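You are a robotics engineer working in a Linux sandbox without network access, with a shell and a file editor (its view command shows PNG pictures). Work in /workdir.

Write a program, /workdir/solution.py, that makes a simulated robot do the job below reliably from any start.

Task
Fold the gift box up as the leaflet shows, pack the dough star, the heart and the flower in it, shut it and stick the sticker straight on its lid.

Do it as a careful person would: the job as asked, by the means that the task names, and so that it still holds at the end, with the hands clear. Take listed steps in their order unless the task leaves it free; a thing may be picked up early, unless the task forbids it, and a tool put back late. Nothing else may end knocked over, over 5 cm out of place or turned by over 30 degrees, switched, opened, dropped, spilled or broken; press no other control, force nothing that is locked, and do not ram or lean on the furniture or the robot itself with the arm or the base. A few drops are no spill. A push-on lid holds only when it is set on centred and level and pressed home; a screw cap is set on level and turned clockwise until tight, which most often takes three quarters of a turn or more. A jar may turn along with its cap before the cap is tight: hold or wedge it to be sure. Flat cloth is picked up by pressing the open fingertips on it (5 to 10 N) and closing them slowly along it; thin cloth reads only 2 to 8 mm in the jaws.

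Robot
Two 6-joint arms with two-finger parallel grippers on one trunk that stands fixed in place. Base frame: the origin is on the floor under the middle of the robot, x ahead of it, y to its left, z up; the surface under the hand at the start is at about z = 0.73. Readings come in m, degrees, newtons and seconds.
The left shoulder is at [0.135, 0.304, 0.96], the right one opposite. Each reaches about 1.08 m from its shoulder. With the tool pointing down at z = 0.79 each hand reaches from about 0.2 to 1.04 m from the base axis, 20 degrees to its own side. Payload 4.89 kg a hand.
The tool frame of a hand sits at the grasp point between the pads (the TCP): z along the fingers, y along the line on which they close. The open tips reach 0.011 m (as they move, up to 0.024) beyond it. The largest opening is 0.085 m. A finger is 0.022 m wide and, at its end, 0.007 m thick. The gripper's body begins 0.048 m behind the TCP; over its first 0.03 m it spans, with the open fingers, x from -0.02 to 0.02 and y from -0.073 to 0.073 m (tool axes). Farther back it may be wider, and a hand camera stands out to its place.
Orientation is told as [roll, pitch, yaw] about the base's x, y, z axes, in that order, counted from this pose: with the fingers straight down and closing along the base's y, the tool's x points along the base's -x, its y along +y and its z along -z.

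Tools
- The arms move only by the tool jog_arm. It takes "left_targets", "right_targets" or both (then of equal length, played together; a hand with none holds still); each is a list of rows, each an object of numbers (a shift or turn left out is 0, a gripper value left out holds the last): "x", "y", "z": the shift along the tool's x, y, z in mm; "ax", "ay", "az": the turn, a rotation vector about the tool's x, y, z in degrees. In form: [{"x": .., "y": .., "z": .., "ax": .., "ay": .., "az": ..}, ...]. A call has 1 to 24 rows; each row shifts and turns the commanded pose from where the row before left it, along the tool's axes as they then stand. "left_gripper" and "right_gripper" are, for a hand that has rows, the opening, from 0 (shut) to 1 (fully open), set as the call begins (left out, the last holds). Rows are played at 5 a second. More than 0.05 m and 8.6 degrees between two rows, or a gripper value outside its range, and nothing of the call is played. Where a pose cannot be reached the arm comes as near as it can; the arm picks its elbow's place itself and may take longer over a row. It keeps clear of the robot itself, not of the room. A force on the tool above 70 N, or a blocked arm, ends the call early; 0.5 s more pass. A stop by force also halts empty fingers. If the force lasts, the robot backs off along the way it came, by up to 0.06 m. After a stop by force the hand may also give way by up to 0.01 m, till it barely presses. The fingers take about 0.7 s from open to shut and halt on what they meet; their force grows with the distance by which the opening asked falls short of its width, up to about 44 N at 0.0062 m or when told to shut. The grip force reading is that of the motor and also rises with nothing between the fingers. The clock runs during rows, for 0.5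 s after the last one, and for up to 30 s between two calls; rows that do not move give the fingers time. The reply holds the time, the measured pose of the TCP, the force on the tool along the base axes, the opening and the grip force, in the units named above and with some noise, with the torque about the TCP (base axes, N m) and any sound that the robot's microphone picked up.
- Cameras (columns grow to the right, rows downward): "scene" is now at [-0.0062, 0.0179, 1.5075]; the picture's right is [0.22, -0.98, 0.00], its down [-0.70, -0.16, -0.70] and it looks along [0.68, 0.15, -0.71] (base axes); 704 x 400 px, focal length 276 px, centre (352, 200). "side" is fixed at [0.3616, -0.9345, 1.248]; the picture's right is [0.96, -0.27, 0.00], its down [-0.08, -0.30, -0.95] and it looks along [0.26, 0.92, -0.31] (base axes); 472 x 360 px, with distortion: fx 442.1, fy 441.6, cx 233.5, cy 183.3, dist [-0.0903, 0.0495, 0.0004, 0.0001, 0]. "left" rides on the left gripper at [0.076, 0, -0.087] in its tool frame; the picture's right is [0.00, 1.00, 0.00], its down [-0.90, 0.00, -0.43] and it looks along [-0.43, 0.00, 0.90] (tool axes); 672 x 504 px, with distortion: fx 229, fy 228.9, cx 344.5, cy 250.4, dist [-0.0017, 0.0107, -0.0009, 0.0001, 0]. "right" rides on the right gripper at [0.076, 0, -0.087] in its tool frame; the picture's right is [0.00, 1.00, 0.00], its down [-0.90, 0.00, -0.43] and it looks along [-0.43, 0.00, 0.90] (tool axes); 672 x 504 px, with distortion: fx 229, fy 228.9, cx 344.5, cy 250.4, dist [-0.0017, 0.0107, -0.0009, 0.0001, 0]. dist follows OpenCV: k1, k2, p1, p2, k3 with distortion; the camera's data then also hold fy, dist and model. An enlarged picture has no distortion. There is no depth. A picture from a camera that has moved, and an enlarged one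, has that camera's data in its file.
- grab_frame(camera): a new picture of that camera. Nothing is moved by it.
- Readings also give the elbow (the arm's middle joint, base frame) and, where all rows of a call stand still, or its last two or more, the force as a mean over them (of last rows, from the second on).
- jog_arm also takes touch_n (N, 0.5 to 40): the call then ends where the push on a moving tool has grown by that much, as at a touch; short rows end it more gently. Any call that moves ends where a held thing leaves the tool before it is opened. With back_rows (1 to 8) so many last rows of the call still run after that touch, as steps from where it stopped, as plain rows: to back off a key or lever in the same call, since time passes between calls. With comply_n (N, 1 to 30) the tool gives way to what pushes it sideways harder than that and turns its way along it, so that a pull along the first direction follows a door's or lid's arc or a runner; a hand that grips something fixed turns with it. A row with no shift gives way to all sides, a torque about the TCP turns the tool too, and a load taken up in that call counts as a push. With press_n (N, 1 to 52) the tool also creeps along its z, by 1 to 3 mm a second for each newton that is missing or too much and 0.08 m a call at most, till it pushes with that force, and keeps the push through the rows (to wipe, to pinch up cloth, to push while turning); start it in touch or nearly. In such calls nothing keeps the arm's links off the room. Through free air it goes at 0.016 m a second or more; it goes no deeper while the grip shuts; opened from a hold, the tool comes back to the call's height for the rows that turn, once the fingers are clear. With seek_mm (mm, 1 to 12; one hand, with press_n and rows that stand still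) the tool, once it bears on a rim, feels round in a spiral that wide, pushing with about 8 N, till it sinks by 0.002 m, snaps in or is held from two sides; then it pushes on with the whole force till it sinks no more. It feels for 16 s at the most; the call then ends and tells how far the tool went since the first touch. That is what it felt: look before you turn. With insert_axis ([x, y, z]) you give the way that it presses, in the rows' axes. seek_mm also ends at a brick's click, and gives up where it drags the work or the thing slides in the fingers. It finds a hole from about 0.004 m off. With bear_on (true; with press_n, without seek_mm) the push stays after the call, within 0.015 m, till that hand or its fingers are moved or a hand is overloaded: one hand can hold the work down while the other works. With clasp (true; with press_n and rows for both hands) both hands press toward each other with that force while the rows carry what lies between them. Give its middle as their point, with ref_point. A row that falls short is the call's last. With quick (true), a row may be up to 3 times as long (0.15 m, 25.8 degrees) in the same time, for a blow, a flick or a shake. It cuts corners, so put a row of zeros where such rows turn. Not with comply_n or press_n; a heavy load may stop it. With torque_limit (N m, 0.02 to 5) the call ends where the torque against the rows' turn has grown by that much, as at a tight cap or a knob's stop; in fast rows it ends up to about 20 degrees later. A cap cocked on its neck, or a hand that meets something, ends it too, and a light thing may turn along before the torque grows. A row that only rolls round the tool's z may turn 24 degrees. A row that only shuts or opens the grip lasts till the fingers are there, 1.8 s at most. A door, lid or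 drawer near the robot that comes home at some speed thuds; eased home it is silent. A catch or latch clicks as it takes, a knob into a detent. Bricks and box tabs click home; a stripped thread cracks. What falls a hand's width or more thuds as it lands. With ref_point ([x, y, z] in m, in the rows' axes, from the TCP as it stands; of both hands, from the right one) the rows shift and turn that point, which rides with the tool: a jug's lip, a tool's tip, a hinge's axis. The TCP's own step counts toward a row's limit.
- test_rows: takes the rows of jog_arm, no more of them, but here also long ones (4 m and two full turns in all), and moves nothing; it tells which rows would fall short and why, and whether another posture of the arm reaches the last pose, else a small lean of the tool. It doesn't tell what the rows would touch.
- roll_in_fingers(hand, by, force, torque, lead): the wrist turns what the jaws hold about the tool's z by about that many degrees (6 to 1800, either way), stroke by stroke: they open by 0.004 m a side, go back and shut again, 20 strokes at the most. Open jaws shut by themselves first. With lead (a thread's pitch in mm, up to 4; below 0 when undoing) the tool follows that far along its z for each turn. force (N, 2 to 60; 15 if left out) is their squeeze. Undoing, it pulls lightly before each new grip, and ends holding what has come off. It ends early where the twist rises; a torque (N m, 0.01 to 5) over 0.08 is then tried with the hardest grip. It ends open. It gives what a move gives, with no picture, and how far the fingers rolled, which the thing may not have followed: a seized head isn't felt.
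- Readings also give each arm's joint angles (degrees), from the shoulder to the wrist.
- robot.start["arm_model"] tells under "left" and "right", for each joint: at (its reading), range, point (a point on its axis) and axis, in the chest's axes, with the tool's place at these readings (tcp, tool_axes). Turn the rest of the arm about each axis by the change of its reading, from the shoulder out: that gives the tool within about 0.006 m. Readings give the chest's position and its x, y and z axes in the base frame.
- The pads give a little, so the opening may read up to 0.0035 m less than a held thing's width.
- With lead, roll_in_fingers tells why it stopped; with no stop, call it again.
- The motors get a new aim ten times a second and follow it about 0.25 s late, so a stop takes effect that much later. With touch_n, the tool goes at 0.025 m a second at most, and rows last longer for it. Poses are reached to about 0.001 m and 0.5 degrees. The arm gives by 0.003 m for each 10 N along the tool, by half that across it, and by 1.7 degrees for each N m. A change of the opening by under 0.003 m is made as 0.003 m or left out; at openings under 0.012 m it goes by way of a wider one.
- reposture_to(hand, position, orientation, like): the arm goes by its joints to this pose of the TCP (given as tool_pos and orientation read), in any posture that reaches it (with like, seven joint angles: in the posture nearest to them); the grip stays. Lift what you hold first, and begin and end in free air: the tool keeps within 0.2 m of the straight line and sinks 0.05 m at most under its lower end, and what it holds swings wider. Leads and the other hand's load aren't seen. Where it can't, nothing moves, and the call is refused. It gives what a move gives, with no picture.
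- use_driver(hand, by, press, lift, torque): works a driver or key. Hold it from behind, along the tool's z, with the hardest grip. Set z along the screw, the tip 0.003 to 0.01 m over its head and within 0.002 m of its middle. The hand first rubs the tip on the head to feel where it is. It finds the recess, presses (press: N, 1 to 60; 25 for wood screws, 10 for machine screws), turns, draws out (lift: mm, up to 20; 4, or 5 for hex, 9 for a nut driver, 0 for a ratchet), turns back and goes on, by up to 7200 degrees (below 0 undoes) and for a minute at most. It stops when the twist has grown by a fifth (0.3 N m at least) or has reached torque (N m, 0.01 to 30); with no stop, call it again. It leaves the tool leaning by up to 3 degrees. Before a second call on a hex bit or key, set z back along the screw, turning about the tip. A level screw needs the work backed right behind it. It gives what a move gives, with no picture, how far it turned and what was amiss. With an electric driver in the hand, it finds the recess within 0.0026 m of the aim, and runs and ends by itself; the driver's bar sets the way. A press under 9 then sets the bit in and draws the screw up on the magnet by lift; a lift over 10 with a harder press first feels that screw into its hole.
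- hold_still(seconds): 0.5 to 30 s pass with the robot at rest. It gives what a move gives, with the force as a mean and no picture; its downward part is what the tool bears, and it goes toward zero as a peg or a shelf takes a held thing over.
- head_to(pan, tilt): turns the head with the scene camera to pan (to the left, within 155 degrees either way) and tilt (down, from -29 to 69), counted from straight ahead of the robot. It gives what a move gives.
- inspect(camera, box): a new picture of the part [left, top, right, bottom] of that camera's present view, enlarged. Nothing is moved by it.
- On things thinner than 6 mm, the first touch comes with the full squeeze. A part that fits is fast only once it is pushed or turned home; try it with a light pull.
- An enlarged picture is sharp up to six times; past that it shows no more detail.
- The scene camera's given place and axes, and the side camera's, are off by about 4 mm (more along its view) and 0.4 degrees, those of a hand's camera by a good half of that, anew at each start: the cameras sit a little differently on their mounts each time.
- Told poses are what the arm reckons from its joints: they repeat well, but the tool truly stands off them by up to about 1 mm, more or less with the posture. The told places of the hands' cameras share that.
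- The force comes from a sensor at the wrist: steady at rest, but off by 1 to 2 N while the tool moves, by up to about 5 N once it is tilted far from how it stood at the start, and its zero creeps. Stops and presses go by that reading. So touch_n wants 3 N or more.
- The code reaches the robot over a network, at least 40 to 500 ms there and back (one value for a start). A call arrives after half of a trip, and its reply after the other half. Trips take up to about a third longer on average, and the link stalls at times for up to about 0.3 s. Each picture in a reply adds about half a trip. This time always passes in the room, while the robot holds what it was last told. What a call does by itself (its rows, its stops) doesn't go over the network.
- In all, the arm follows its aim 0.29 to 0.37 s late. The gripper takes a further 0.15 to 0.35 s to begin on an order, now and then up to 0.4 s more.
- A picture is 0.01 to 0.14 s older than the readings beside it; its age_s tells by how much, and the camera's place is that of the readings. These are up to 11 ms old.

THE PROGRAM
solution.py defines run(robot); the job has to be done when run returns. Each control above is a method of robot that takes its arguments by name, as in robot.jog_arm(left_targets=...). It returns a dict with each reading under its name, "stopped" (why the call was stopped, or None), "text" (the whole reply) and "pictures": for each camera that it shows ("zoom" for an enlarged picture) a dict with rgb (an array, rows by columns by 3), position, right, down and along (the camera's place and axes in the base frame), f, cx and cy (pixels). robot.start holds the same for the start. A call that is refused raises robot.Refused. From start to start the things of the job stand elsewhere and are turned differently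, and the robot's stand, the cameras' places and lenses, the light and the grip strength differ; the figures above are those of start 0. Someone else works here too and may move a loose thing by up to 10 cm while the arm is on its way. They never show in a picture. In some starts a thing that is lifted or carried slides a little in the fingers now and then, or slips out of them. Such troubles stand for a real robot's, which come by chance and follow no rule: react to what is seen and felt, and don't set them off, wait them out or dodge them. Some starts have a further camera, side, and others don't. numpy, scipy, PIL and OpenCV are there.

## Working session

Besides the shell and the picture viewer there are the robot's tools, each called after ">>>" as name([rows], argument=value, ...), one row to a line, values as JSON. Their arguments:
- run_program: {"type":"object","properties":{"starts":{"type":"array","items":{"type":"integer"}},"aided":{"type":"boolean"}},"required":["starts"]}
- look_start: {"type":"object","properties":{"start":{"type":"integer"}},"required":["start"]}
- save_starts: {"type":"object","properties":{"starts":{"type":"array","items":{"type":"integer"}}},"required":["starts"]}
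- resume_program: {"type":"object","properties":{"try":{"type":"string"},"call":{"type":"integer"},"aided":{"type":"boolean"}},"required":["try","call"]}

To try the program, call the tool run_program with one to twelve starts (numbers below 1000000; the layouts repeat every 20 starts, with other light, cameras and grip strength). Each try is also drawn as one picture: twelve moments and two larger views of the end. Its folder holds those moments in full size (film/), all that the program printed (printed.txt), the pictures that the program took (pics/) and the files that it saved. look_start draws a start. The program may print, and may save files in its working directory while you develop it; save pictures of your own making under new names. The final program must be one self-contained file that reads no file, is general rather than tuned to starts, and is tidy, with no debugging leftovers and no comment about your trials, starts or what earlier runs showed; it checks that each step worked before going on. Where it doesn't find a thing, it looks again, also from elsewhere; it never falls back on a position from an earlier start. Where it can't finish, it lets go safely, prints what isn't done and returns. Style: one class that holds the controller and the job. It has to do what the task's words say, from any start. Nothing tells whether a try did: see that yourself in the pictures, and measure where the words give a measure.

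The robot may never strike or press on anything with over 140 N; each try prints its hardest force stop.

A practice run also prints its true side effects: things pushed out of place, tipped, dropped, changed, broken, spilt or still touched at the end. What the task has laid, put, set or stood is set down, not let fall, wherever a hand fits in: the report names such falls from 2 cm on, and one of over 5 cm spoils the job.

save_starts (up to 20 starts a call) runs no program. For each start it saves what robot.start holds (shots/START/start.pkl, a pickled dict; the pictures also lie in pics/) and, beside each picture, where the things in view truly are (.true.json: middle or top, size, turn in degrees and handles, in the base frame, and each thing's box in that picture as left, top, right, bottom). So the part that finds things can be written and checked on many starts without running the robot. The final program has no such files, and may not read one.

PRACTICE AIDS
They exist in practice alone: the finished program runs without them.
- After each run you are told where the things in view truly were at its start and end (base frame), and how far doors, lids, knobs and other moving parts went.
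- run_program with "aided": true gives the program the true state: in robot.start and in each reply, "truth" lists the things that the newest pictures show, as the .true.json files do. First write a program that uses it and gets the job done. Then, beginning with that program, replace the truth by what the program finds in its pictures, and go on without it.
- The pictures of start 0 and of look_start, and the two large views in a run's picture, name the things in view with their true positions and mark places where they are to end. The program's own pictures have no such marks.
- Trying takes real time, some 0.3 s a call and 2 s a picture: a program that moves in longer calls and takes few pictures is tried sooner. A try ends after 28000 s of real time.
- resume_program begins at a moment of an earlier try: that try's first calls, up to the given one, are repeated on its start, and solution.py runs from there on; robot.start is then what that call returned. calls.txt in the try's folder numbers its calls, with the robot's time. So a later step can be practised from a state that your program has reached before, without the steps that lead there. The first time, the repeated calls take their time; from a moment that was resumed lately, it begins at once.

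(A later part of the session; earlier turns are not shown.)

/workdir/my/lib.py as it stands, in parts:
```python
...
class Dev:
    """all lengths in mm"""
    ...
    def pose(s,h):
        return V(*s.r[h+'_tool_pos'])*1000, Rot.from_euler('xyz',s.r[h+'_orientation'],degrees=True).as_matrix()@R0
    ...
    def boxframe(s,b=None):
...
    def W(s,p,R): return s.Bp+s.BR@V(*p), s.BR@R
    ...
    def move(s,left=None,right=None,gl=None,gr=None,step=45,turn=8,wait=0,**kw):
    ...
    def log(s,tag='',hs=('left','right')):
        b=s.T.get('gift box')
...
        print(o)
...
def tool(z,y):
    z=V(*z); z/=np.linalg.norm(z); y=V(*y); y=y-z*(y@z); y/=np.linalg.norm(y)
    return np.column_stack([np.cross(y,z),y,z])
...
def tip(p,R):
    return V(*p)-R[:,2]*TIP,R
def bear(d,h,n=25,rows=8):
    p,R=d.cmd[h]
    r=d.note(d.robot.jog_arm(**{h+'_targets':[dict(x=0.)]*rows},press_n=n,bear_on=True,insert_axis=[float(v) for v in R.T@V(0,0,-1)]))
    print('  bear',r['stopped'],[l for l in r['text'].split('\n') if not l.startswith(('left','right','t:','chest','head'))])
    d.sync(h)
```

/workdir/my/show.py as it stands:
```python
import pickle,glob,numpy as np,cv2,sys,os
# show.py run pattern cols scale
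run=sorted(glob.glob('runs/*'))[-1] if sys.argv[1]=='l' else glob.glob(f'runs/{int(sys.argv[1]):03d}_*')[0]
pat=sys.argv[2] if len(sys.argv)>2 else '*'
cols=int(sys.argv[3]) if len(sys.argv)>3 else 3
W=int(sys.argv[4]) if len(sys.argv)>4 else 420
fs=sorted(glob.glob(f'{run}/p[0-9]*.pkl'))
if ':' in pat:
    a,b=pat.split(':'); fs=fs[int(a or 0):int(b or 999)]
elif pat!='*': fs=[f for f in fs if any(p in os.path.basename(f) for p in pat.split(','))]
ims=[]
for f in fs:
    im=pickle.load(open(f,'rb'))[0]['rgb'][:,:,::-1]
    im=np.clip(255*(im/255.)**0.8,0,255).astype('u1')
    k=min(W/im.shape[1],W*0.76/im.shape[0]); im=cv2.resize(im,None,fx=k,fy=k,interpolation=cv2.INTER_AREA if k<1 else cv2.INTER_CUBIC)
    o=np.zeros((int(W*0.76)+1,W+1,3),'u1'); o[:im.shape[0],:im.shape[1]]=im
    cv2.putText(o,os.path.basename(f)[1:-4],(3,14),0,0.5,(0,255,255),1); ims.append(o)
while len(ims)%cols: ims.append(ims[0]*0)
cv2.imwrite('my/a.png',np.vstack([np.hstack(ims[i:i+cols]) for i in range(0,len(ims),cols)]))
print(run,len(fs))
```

>>> resume_program(try="015_start3", call=14, aided=true)

```text
start 3: the program ran to its end; ended at 125 s after 22 calls; force stops 0; side effects: home box is still touched; picture: runs/016_start3/film.png
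truly, at the start (base frame, m): gift box middle [0.649, 0.024, 0.731], turned -80.0 degrees; dough star middle [0.665, 0.351, 0.739], turned -47.0 degrees; gift box inside top [0.653, 0.024, 0.733], turned -80.0 degrees; heart middle [0.76, 0.276, 0.739], turned -90.0 degrees; flower middle [0.918, 0.359, 0.739], turned -170.0 degrees; sticker middle [0.847, -0.273, 0.805], turned -109.0 degrees; gift box right front ear middle [0.585, -0.098, 0.731], turned to -0.0 degrees (shut 90.0, open 0.0); gift box front wall middle [0.566, 0.01, 0.731], turned to 0.0 degrees (shut 90.0, open 0.0); gift box right outer wall middle [0.668, -0.091, 0.731], turned to -0.0 degrees (shut 90.0, open 0.0); gift box right wall top middle [0.673, -0.121, 0.731], turned to 0.0 degrees (shut 90.0, open 0.0); gift box right inner wall middle [0.678, -0.151, 0.731], turned to 0.0 degrees (shut 90.0, open 0.0); leg piece middle [0.629, 0.499, 0.735], turned 25.0 degrees; gift box right back ear middle [0.748, -0.071, 0.731], turned to 0.0 degrees (shut 90.0, open 0.0); dough bead middle [0.71, 0.485, 0.748], turned 90.0 degrees; gift box left front ear middle [0.549, 0.118, 0.731], turned to -0.0 degrees (shut 90.0, open 0.0); gift box back wall middle [0.732, 0.038, 0.731], turned to -0.0 degrees (shut 90.0, open 0.0)
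truly, at the end (base frame, m): gift box middle [0.655, 0.024, 0.731], turned -79.0 degrees; dough star middle [0.665, 0.351, 0.739], turned -47.0 degrees; gift box inside top [0.659, 0.025, 0.733], turned -79.0 degrees; heart middle [0.76, 0.276, 0.739], turned -90.0 degrees; flower middle [0.918, 0.359, 0.739], turned -170.0 degrees; sticker middle [0.847, -0.273, 0.805], turned -109.0 degrees; gift box front wall middle [0.589, 0.011, 0.757], turned to 67.3 degrees (shut 90.0, open 0.0); gift box back wall middle [0.738, 0.04, 0.732], turned to 0.1 degrees (shut 90.0, open 0.0); gift box left outer wall middle [0.633, 0.138, 0.732], turned to 0.4 degrees (shut 90.0, open 0.0); gift box left front ear middle [0.569, 0.119, 0.756], turned to -0.0 degrees (shut 90.0, open 0.0); gift box left back ear middle [0.715, 0.148, 0.732], turned to 0.0 degrees (shut 90.0, open 0.0); gift box right outer wall middle [0.677, -0.09, 0.732], turned to 0.1 degrees (shut 90.0, open 0.0); gift box right front ear middle [0.611, -0.096, 0.756], turned to 0.0 degrees (shut 90.0, open 0.0); gift box left wall top middle [0.627, 0.168, 0.732], turned to -0.2 degrees (shut 90.0, open 0.0); gift box right back ear middle [0.757, -0.068, 0.732], turned to 0.1 degrees (shut 90.0, open 0.0); gift box right wall top middle [0.683, -0.12, 0.732], turned to -0.0 degrees (shut 90.0, open 0.0)
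truly, parts that move: gift box right front ear turns from 90 (shut) to 0 (open) degrees: -0 at the start, -0 to 0.1 on the way, 0 at the end; gift box front wall turns from 90 (shut) to 0 (open) degrees: 0 at the start, 0 to 128 on the way, 67.3 at the end; gift box right outer wall turns from 90 (shut) to 0 (open) degrees: -0 at the start, -0 to 0.2 on the way, 0.1 at the end; gift box right wall top turns from 90 (shut) to 0 (open) degrees: 0 at the start, 0 to 0 on the way, -0 at the end; gift box right inner wall turns from 90 (shut) to 0 (open) degrees: 0 at the start, 0 to 0 on the way, 0 at the end; gift box right back ear turns from 90 (shut) to 0 (open) degrees: 0 at the start, 0 to 0.1 on the way, 0.1 at the end; gift box left front ear turns from 90 (shut) to 0 (open) degrees: -0 at the start, -0 to -0 on the way, -0 at the end; gift box back wall turns from 90 (shut) to 0 (open) degrees: -0 at the start, -0 to 0.1 on the way, 0.1 at the end
```

```bash
cd /workdir; my/l
```

```text
push #2 L(-0.7,14.7,6.5) F(-1.9,4.9,33.3) R(25.5,-115.6,0.0) F(2.5,-18.2,4.8) box(0.1,6.1,1.0) y-79 t0 fw=2 low=1
a10 #3 R(25.3,-114.5,7.5) F(2.1,-16.4,-0.2) box(0.2,7.1,1.0) y-79 t0 fw=10 low=1
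a18 #4 R(25.6,-112.8,15.1) F(1.7,-15.5,0.0) box(0.2,7.1,1.0) y-79 t0 fw=18 low=1
a26 #5 R(25.6,-109.8,22.5) F(2.1,-15.0,1.8) box(0.2,7.1,1.0) y-79 t0 fw=26 low=1
a38 #6 R(25.4,-102.3,34.2) F(1.3,-13.1,5.2) box(0.2,7.1,1.0) y-79 t0 fw=41 low=1
rel #7 R(24.4,-133.7,33.3) F(0.9,0.7,0.0) box(0.2,7.1,1.0) y-79 t0 fw=17 low=1
a50 #9 R(24.4,-94.6,30.8) F(-0.0,-7.7,2.6) box(0.2,7.1,1.0) y-79 t0 fw=52 low=1
rel #10 R(25.1,-131.9,29.9) F(-0.2,0.6,-0.3) box(0.2,7.1,1.0) y-79 t0 fw=24 low=1
a70 #11 R(24.7,-82.1,38.8) F(0.3,-3.8,-1.8) box(0.2,7.1,1.0) y-79 t0 fw=68 low=1
rel #12 R(24.8,-120.9,39.9) F(0.5,0.5,0.0) box(0.2,7.1,1.0) y-79 t0 fw=33 low=1
a90 #13 R(24.6,-62.9,43.2) F(-0.1,-3.1,1.5) box(0.2,7.1,1.0) y-79 t0 fw=89 low=1
rel #14 R(24.5,-102.6,42.2) F(0.4,0.9,0.4) box(0.2,7.1,1.0) y-79 t0 fw=45 low=1
a110 #15 R(24.2,-48.8,41.1) F(-0.4,-3.2,1.9) box(0.2,7.1,1.0) y-79 t0 fw=108 low=1
rel #16 R(24.8,-87.9,40.6) F(0.6,0.5,0.2) box(1.2,6.9,1.0) y-79 t0 fw=62 low=1
a130 #17 R(24.3,-36.3,34.3) F(-0.1,-5.3,4.4) box(1.2,6.9,1.0) y-79 t0 fw=128
rel #18 R(24.8,-75.3,33.5) F(0.6,0.1,-0.3) box(1.2,6.9,1.0) y-79 t0 fw=76
rel #20 box(1.2,6.9,1.0) y-79 t0 fw=67
10s #21 box(1.0,5.9,1.0) y-79 t0 fw=67
40s #22 box(1.0,5.9,1.0) y-79 t0 fw=67
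```

```bash
cd /workdir; tail -3 runs/016_start3/calls.txt; cat > my/e2.py <<'E'
def run(robot):
    d=Dev(robot); d.boxframe(dict(centre=[0.655,0.024,0.731],yaw=-79.4))
    RL=tool([0.42,0,-0.9],[0,1,0])
    RR=tool([0,0,-1],[-1,0,0])
    X=40
    d.move(left=[d.W(*tip([0,10,20],RL)),d.W(*tip([-40,35,20],RL)),d.W(*tip([-40,35,10],RL))])
    bear(d,'left',25); d.log('hold')
    P=lambda x,y,z:d.W(*tip([x,y,z],RR))
    y0=-56.5
    def at(a):
        c,s=np.cos(np.radians(a)),np.sin(np.radians(a))
        if a<=90: return P(X,y0-(55*c+1.5*s)-11,max(1,55*s-11))
        return P(X,y0-(45*c+1.5*s)-11,1.5+45*s-1.5*c)
    d.move(right=[P(X,-120,60),P(X,-120,40)])
    for a1,hold in ((128,0),(128,20),(150,0),(165,0),(178,0),(178,20)):
        d.move(right=[at(a) for a in np.linspace(80,a1,12)],wait=2)
        if hold: d.hold(hold)
        d.log(f'a{a1}',['right'])
        d.move(right=[at(a) for a in np.linspace(a1,55,14)],wait=1); d.log(f'rel',['right'])
    d.hold(20); d.log('20s',[])
E
cat my/lib.py my/e2.py > solution.py
```

```text
34 83.7 s hold_still
35 94.4 s hold_still
36 125.1 s hold_still
```

>>> resume_program(try="016_start3", call=34, aided=true)

```text
start 3: the program ran to its end; ended at 196 s after 18 calls; force stops 0; side effects: home box is still touched; picture: runs/017_start3/film.png
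truly, at the start (base frame, m): gift box middle [0.649, 0.024, 0.731], turned -80.0 degrees; dough star middle [0.665, 0.351, 0.739], turned -47.0 degrees; gift box inside top [0.653, 0.024, 0.733], turned -80.0 degrees; heart middle [0.76, 0.276, 0.739], turned -90.0 degrees; flower middle [0.918, 0.359, 0.739], turned -170.0 degrees; sticker middle [0.847, -0.273, 0.805], turned -109.0 degrees; gift box right front ear middle [0.585, -0.098, 0.731], turned to -0.0 degrees (shut 90.0, open 0.0); gift box front wall middle [0.566, 0.01, 0.731], turned to 0.0 degrees (shut 90.0, open 0.0); gift box right outer wall middle [0.668, -0.091, 0.731], turned to -0.0 degrees (shut 90.0, open 0.0); gift box right wall top middle [0.673, -0.121, 0.731], turned to 0.0 degrees (shut 90.0, open 0.0); gift box right inner wall middle [0.678, -0.151, 0.731], turned to 0.0 degrees (shut 90.0, open 0.0); leg piece middle [0.629, 0.499, 0.735], turned 25.0 degrees; gift box right back ear middle [0.748, -0.071, 0.731], turned to 0.0 degrees (shut 90.0, open 0.0); dough bead middle [0.71, 0.485, 0.748], turned 90.0 degrees; gift box left front ear middle [0.549, 0.118, 0.731], turned to -0.0 degrees (shut 90.0, open 0.0); gift box back wall middle [0.732, 0.038, 0.731], turned to -0.0 degrees (shut 90.0, open 0.0)
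truly, at the end (base frame, m): gift box middle [0.668, 0.054, 0.731], turned -81.0 degrees; dough star middle [0.665, 0.351, 0.739], turned -47.0 degrees; gift box inside top [0.672, 0.055, 0.733], turned -81.0 degrees; heart middle [0.76, 0.276, 0.739], turned -90.0 degrees; flower middle [0.918, 0.359, 0.739], turned -170.0 degrees; sticker middle [0.847, -0.273, 0.805], turned -109.0 degrees; gift box right front ear middle [0.615, -0.059, 0.759], turned to -41.7 degrees (shut 90.0, open 0.0); gift box front wall middle [0.615, 0.046, 0.759], turned to 95.8 degrees (shut 90.0, open 0.0); gift box back wall middle [0.751, 0.067, 0.731], turned to 0.0 degrees (shut 90.0, open 0.0); gift box left outer wall middle [0.65, 0.169, 0.732], turned to 0.1 degrees (shut 90.0, open 0.0); gift box left back ear middle [0.732, 0.176, 0.732], turned to 0.0 degrees (shut 90.0, open 0.0); gift box left front ear middle [0.582, 0.145, 0.759], turned to -42.9 degrees (shut 90.0, open 0.0); gift box left wall top middle [0.645, 0.199, 0.732], turned to -0.1 degrees (shut 90.0, open 0.0); gift box right outer wall middle [0.686, -0.06, 0.732], turned to 0.1 degrees (shut 90.0, open 0.0); gift box right wall top middle [0.691, -0.091, 0.732], turned to -0.0 degrees (shut 90.0, open 0.0); gift box right back ear middle [0.767, -0.041, 0.732], turned to 0.1 degrees (shut 90.0, open 0.0)
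truly, parts that move: gift box right front ear turns from 90 (shut) to 0 (open) degrees: -0 at the start, -73.2 to 0.1 on the way, -41.7 at the end; gift box front wall turns from 90 (shut) to 0 (open) degrees: 0 at the start, 0 to 159.8 on the way, 95.8 at the end; gift box right outer wall turns from 90 (shut) to 0 (open) degrees: -0 at the start, -0 to 0.2 on the way, 0.1 at the end; gift box right wall top turns from 90 (shut) to 0 (open) degrees: 0 at the start, 0 to 0 on the way, -0 at the end; gift box right inner wall turns from 90 (shut) to 0 (open) degrees: 0 at the start, 0 to 0 on the way, -0 at the end; gift box right back ear turns from 90 (shut) to 0 (open) degrees: 0 at the start, 0 to 0.1 on the way, 0.1 at the end; gift box left front ear turns from 90 (shut) to 0 (open) degrees: -0 at the start, -75.2 to -0 on the way, -42.9 at the end; gift box back wall turns from 90 (shut) to 0 (open) degrees: -0 at the start, -0 to 0.1 on the way, 0 at the end
```

```bash
cd /workdir; my/l
```

```text
  bear None []
hold #2 L(-36.2,29.4,6.5) F(8.5,-6.5,24.8) R(22.0,-145.2,57.6) F(0.1,0.2,-0.1) box(-25.5,16.0,1.0) y-81 t0 fw=67
a128 #4 R(40.5,-41.7,38.6) F(0.6,-1.8,2.0) box(-25.3,16.9,1.0) y-81 t0 fw=109
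rel #5 R(40.4,-100.3,33.8) F(0.2,0.5,0.1) box(-26.3,17.1,1.0) y-81 t0 fw=67
a128 #7 R(40.5,-41.7,38.1) F(-0.4,-2.0,1.4) box(-26.3,17.1,1.0) y-81 t0 fw=108
rel #8 R(40.5,-100.9,33.9) F(0.2,0.7,0.0) box(-26.3,17.1,1.0) y-81 t0 fw=67
a150 #9 R(40.5,-29.3,27.1) F(1.3,-1.7,4.7) box(-26.3,17.1,1.0) y-81 t0 fw=134
rel #10 R(40.4,-100.6,34.6) F(0.1,0.4,-0.2) box(-26.3,17.1,1.0) y-81 t0 fw=73
a165 #11 R(40.4,-24.6,21.7) F(1.7,-6.4,16.6) box(-27.3,17.3,1.0) y-81 t0 fw=145 lfe=-21 rfe=-21
rel #12 R(40.3,-100.7,34.0) F(0.1,0.6,0.0) box(-27.3,17.3,1.0) y-81 t0 fw=80 lfe=-8 rfe=-8
a178 #13 R(40.4,-22.2,15.7) F(1.7,-5.6,24.0) box(-27.3,17.3,1.0) y-81 t0 fw=155 lfe=-56 rfe=-56
rel #14 R(40.2,-100.2,34.2) F(0.8,0.1,-0.4) box(-27.3,17.3,1.0) y-81 t0 fw=86 lfe=-34 rfe=-34
a178 #16 R(40.2,-21.4,13.1) F(0.8,-3.6,18.4) box(-27.1,18.3,1.0) y-81 t0 fw=160 lfe=-75 rfe=-73
rel #17 R(40.9,-100.2,34.2) F(0.6,0.8,-0.3) box(-27.1,18.3,1.0) y-81 t0 fw=96 lfe=-43 rfe=-42
20s #18 box(-27.1,18.3,1.0) y-81 t0 fw=96 lfe=-43 rfe=-42
```

```bash
cd /workdir
cat > my/map.py <<'E'
import pickle,glob,numpy as np,cv2,sys,json
def proj(pic,P):
    d=P-pic['position']; z=d@pic['along']; x=d@pic['right']/z; y=d@pic['down']/z
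    return pic['cx']+pic['f']*x, pic['cy']+pic.get('fy',pic['f'])*y
ims=[]
for s in range(20):
    d=pickle.load(open(f'shots/{s}/start.pkl','rb'))
    Y,X=np.meshgrid(np.arange(0.65,-0.6,-0.003),np.arange(1.15,0.2,-0.003))
    u,v=proj(d['pictures']['scene'],np.stack([X,Y,X*0+0.73],-1))
    im=cv2.remap(d['pictures']['scene']['rgb'],u.astype('f4'),v.astype('f4'),cv2.INTER_CUBIC)[:,:,::-1].copy()
    im=np.clip(im*(200/np.percentile(im,97)),0,255).astype('u1')
    for x in np.arange(0.3,1.11,0.1):
        cv2.line(im,(0,int((1.15-x)/0.003)),(6,int((1.15-x)/0.003)),(0,255,0)); cv2.putText(im,f'{x:.1f}',(7,int((1.15-x)/0.003)+3),0,0.3,(0,255,0))
    cv2.drawMarker(im,(int(0.65/0.003),310),(0,255,0),0,12)
    cv2.putText(im,str(s),(35,20),0,0.6,(0,255,255),2); ims.append(im)
cv2.imwrite('my/a.png',np.vstack([np.hstack(ims[i*4:i*4+4]) for i in range(5)]))
E
python3 my/map.py
```

```text
(no output)
```

View /workdir/my/a.png

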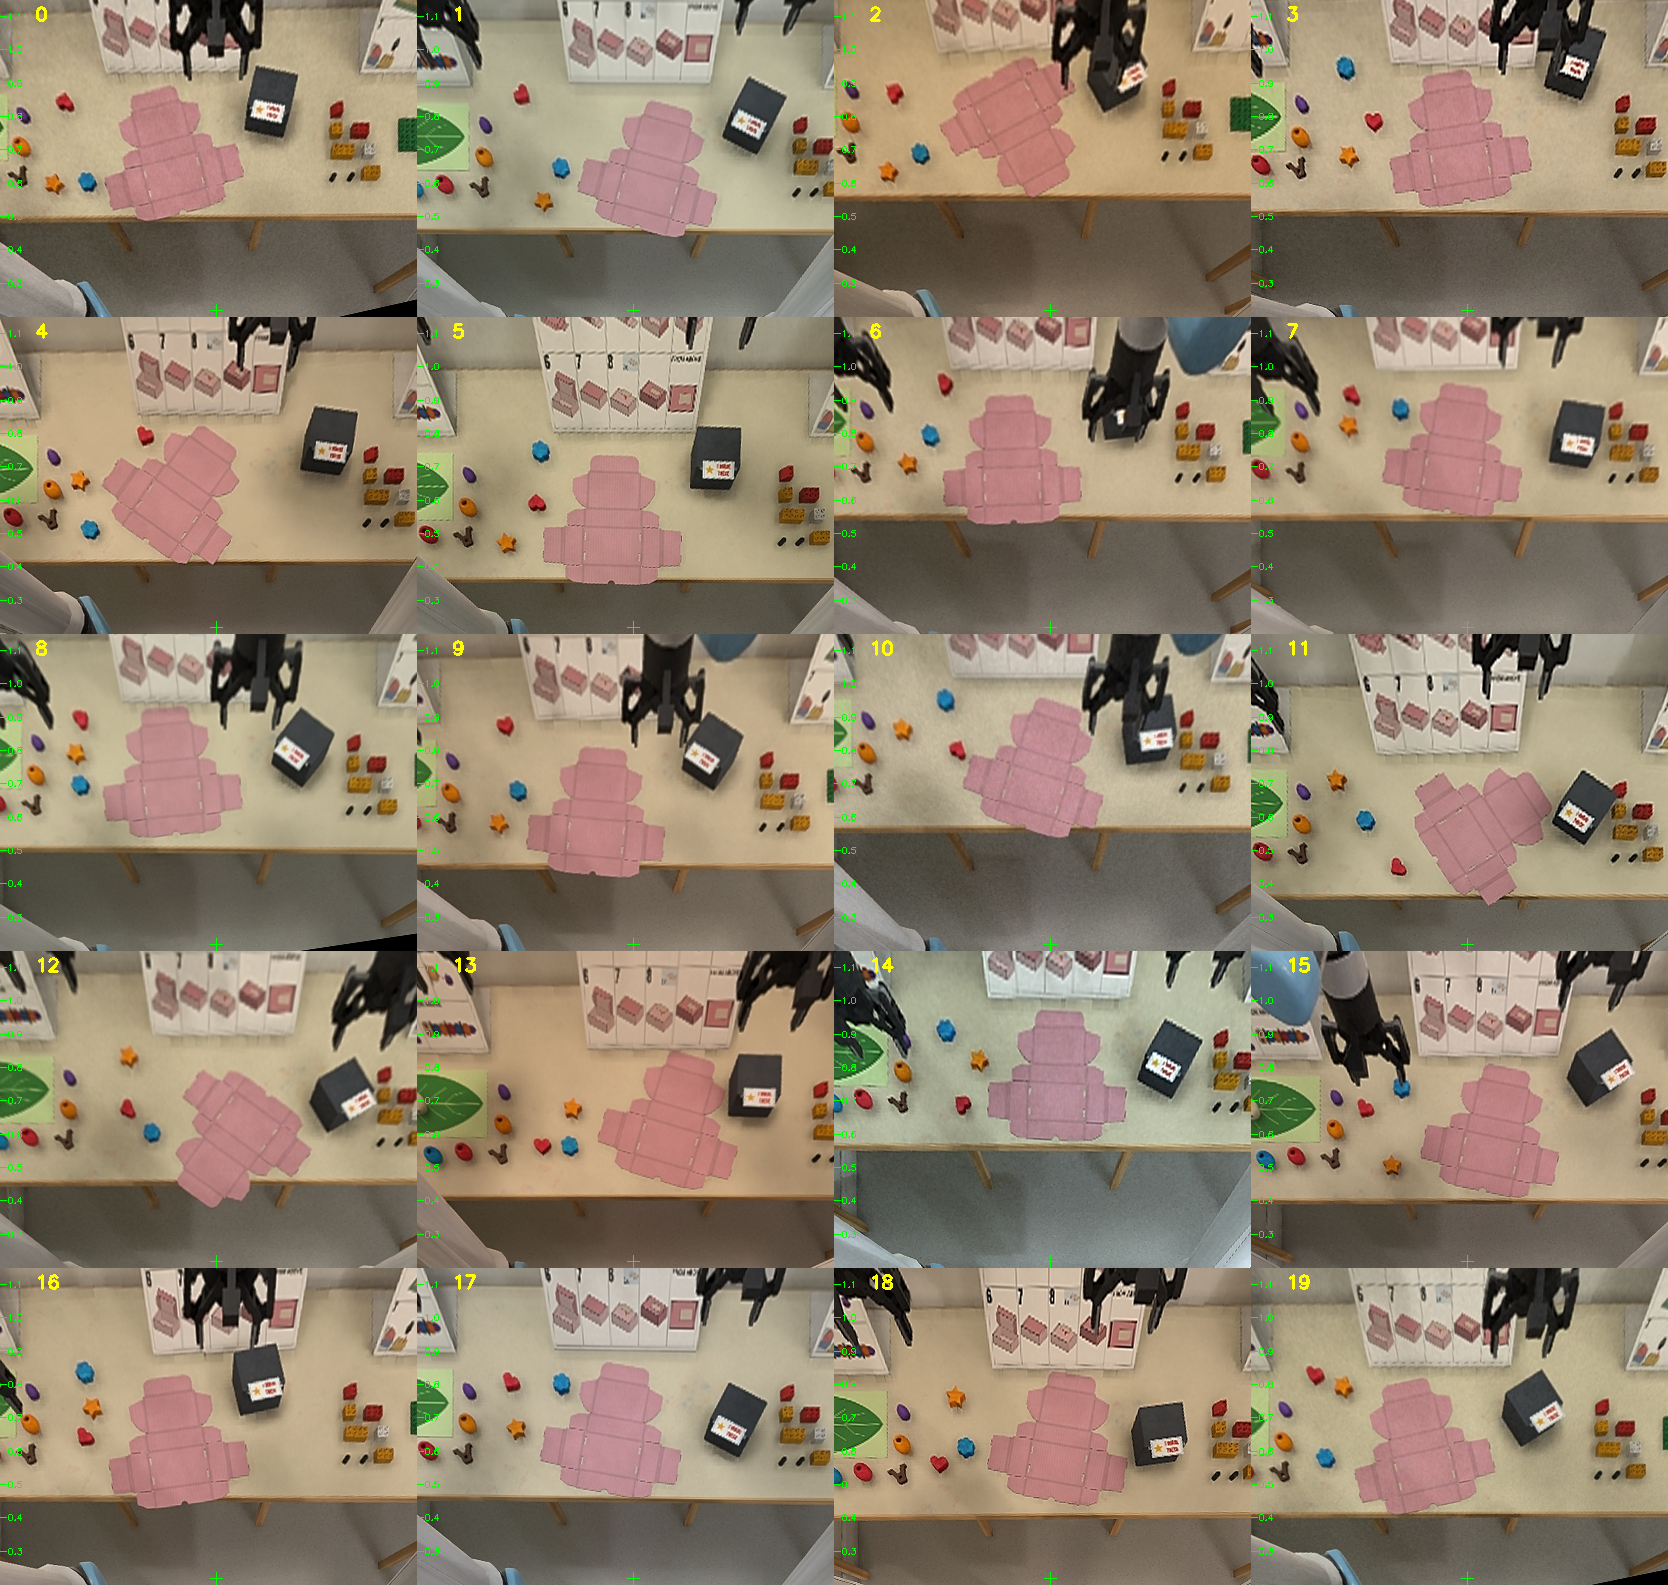

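```bash
cd /workdir && ls -la && cat my/lib.py && cat my/l && cat my/show.py
```

```text
total 40
drwxr-xr-x  7 agent agent 4096 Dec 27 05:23 .
drwxr-xr-x 22 root  root  4096 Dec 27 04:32 ..
drwxr-xr-x  2 agent agent 4096 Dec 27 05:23 my
drwxr-xr-x  2 agent agent 4096 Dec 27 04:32 pics
drwxr-xr-x 18 agent agent 4096 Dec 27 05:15 runs
drwxr-xr-x 22 agent agent 4096 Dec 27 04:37 shots
-rw-r--r--  1 agent agent 6488 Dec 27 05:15 solution.py
drwxr-xr-x  3 agent agent 4096 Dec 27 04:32 start0
import numpy as np, cv2, pickle
from scipy.spatial.transform import Rotation as Rot
R0=np.diag([-1.,1,-1])
np.set_printoptions(precision=1,suppress=True,linewidth=200)
def rot(ax,deg):
    v={'x':[1,0,0],'y':[0,1,0],'z':[0,0,1]}[ax] if isinstance(ax,str) else ax
    v=np.array(v,float); return Rot.from_rotvec(v/np.linalg.norm(v)*np.radians(deg)).as_matrix()
def V(*a): return np.array(a,float)
def print(*a):
    open('log.txt','a').write(' '.join(map(str,a))+'\n')
def f1(v): return '('+','.join(f'{x:.1f}' for x in v)+')'
class Dev:
    """all lengths in mm"""
    def __init__(s,robot):
        s.robot=robot; s.r=robot.start; s.cmd={}; s.T={}; s.cams={}; s.n=0; s.calls=-1
        s.note(s.r)
        for h in ('left','right'): s.cmd[h]=s.pose(h)
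    def note(s,r):
        s.calls+=1
        if 'left_tool_pos' in r: s.r=r
        t=r.get('truth')
        if t:
            if isinstance(t,dict): t=t.get('things',t)
            s.fresh=set()
            for e in t: s.T[e['name']]=e; s.fresh.add(e['name'])
        return r
    def pose(s,h):
        return V(*s.r[h+'_tool_pos'])*1000, Rot.from_euler('xyz',s.r[h+'_orientation'],degrees=True).as_matrix()@R0
    def force(s,h): return V(*s.r[h+'_ft_force'])
    def boxframe(s,b=None):
        b=b or s.T['gift box']; s.Bp=V(*b['centre'])*1000; s.Bp[2]=730; s.BR=rot('z',b['yaw'])
    def W(s,p,R): return s.Bp+s.BR@V(*p), s.BR@R
    def inbox(s,h): return s.BR.T@(s.pose(h)[0]-s.Bp)
    def move(s,left=None,right=None,gl=None,gr=None,step=45,turn=8,wait=0,**kw):
        paths={h:([p] if isinstance(p,tuple) else p) for h,p in (('left',left),('right',right)) if p is not None}
        K=max(len(p) for p in paths.values())
        rows={h:[] for h in paths}; cur={h:s.cmd[h] for h in paths}
        for k in range(K):
            n=1; seg={}
            for h,pa in paths.items():
                p2,R2=pa[min(k,len(pa)-1)]; p,R=cur[h]
                rv=Rot.from_matrix(R.T@R2).as_rotvec(); seg[h]=(p2-p,rv,R)
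                n=max(n,int(np.ceil(np.linalg.norm(p2-p)/step-1e-6)),int(np.ceil(np.degrees(np.linalg.norm(rv))/turn-1e-6)))
                cur[h]=(p2,R2)
            for h,(d,rv,R) in seg.items():
                for i in range(n):
                    t=R.T@d/n; a=np.degrees(rv)/n
                    rows[h].append(dict(zip(('x','y','z','ax','ay','az'),map(float,[*t,*a]))))
                    R=R@Rot.from_rotvec(rv/n).as_matrix()
        for h in rows: rows[h]+=[dict(x=0.)]*wait
        N=len(next(iter(rows.values())))
        for i in range(0,N,24):
            a={h+'_targets':rows[h][i:i+24] for h in rows}
            if i==0:
                if gl is not None: a['left_gripper']=gl
                if gr is not None: a['right_gripper']=gr
            r=s.note(s.robot.jog_arm(**a,**kw))
            if r['stopped']:
                print('  STOP',r['stopped'][:70].replace('stopped in ','').replace('the force on the tool changed by as much','touch')[:60])
                for h in paths: s.cmd[h]=s.pose(h)
                return r
        for h in paths: s.cmd[h]=cur[h] if 'short' not in r['text'] else s.pose(h)
        for l in r['text'].split('\n'):
            if ':' not in l or 'sound' in l or 'short' in l or 'heard' in l: print('  TXT',l)
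        return r
    def sync(s,h): s.cmd[h]=s.pose(h)
    def hold(s,t=0.5): return s.note(s.robot.hold_still(seconds=t))
    def angles(s):
        ab=lambda n:''.join(w[0] if w not in('lid','top','tuck','wing') else w[0].upper() for w in n.split()[2:])
        return ' '.join(f"{ab(n)}={e['now']:.0f}" for n,e in sorted(s.T.items()) if 'now' in e and n in s.fresh and n.startswith('gift') and abs(e['now'])>0.5)
    def log(s,tag='',hs=('left','right')):
        b=s.T.get('gift box')
        o=f"{tag} #{s.calls}"
        for h in hs: o+=f" {h[0].upper()}{f1(s.BR.T@(s.pose(h)[0]+s.pose(h)[1][:,2]*TIP-s.Bp))} F{f1(s.BR.T@s.force(h))}"+(f" o{s.r[h+'_opening']*1000:.1f}" if s.r[h+'_opening']>0.0003 else '')
        if b: o+=f" box{f1(s.BR.T@(V(*b['centre'])*1000-s.Bp))} y{b['yaw']:.0f} t{b['tilt']} "+s.angles()
        print(o)
    def project(s,pic,P):
        d=(np.array(P,float)/1000-pic['position']); z=d@pic['along']
        return V(pic['cx']+pic['f']*(d@pic['right'])/z, pic['cy']+pic['f']*(d@pic['down'])/z)
    def zoom(s,cam,P,half=100,tag=''):
        pic=s.cams.get(cam) or s.cams.setdefault(cam,s.robot.start.get('pictures',{}).get(cam) or s.note(s.robot.grab_frame(camera=cam))['pictures'][cam])
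        u=s.project(pic,P); d=np.linalg.norm(np.array(P)/1000-pic['position']); w=pic['f']*half/1000/d
        H,Wd=pic['rgb'].shape[:2]; h=w*H/Wd
        r=s.note(s.robot.inspect(camera=cam,box=[int(u[0]-w),int(u[1]-h),int(u[0]+w),int(u[1]+h)]))
        s.save(r['pictures']['zoom'],tag); return r['pictures']['zoom']
    def grab(s,cam,tag=''):
        r=s.note(s.robot.grab_frame(camera=cam)); s.save(r['pictures'][cam],tag); return r['pictures'][cam]
    def save(s,pic,tag):
        s.n+=1; pickle.dump((pic,dict(s.T),{k:v for k,v in s.r.items() if k!='pictures'}),open(f'p{s.n:03d}_{tag}.pkl','wb'))
def tool(z,y):
    z=V(*z); z/=np.linalg.norm(z); y=V(*y); y=y-z*(y@z); y/=np.linalg.norm(y)
    return np.column_stack([np.cross(y,z),y,z])
TIP=24.0
def tip(p,R):
    return V(*p)-R[:,2]*TIP,R
def bear(d,h,n=25,rows=8):
    p,R=d.cmd[h]
    r=d.note(d.robot.jog_arm(**{h+'_targets':[dict(x=0.)]*rows},press_n=n,bear_on=True,insert_axis=[float(v) for v in R.T@V(0,0,-1)]))
    print('  bear',r['stopped'],[l for l in r['text'].split('\n') if not l.startswith(('left','right','t:','chest','head'))])
    d.sync(h)
#!/bin/bash
cat $(ls -d /workdir/runs/* | tail -1)/log.txt
import pickle,glob,numpy as np,cv2,sys,os
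# show.py run pattern cols scale
run=sorted(glob.glob('runs/*'))[-1] if sys.argv[1]=='l' else glob.glob(f'runs/{int(sys.argv[1]):03d}_*')[0]
pat=sys.argv[2] if len(sys.argv)>2 else '*'
cols=int(sys.argv[3]) if len(sys.argv)>3 else 3
W=int(sys.argv[4]) if len(sys.argv)>4 else 420
fs=sorted(glob.glob(f'{run}/p[0-9]*.pkl'))
if ':' in pat:
    a,b=pat.split(':'); fs=fs[int(a or 0):int(b or 999)]
elif pat!='*': fs=[f for f in fs if any(p in os.path.basename(f) for p in pat.split(','))]
ims=[]
for f in fs:
    im=pickle.load(open(f,'rb'))[0]['rgb'][:,:,::-1]
    im=np.clip(255*(im/255.)**0.8,0,255).astype('u1')
    k=min(W/im.shape[1],W*0.76/im.shape[0]); im=cv2.resize(im,None,fx=k,fy=k,interpolation=cv2.INTER_AREA if k<1 else cv2.INTER_CUBIC)
    o=np.zeros((int(W*0.76)+1,W+1,3),'u1'); o[:im.shape[0],:im.shape[1]]=im
    cv2.putText(o,os.path.basename(f)[1:-4],(3,14),0,0.5,(0,255,255),1); ims.append(o)
while len(ims)%cols: ims.append(ims[0]*0)
cv2.imwrite('my/a.png',np.vstack([np.hstack(ims[i:i+cols]) for i in range(0,len(ims),cols)]))
print(run,len(fs))
```

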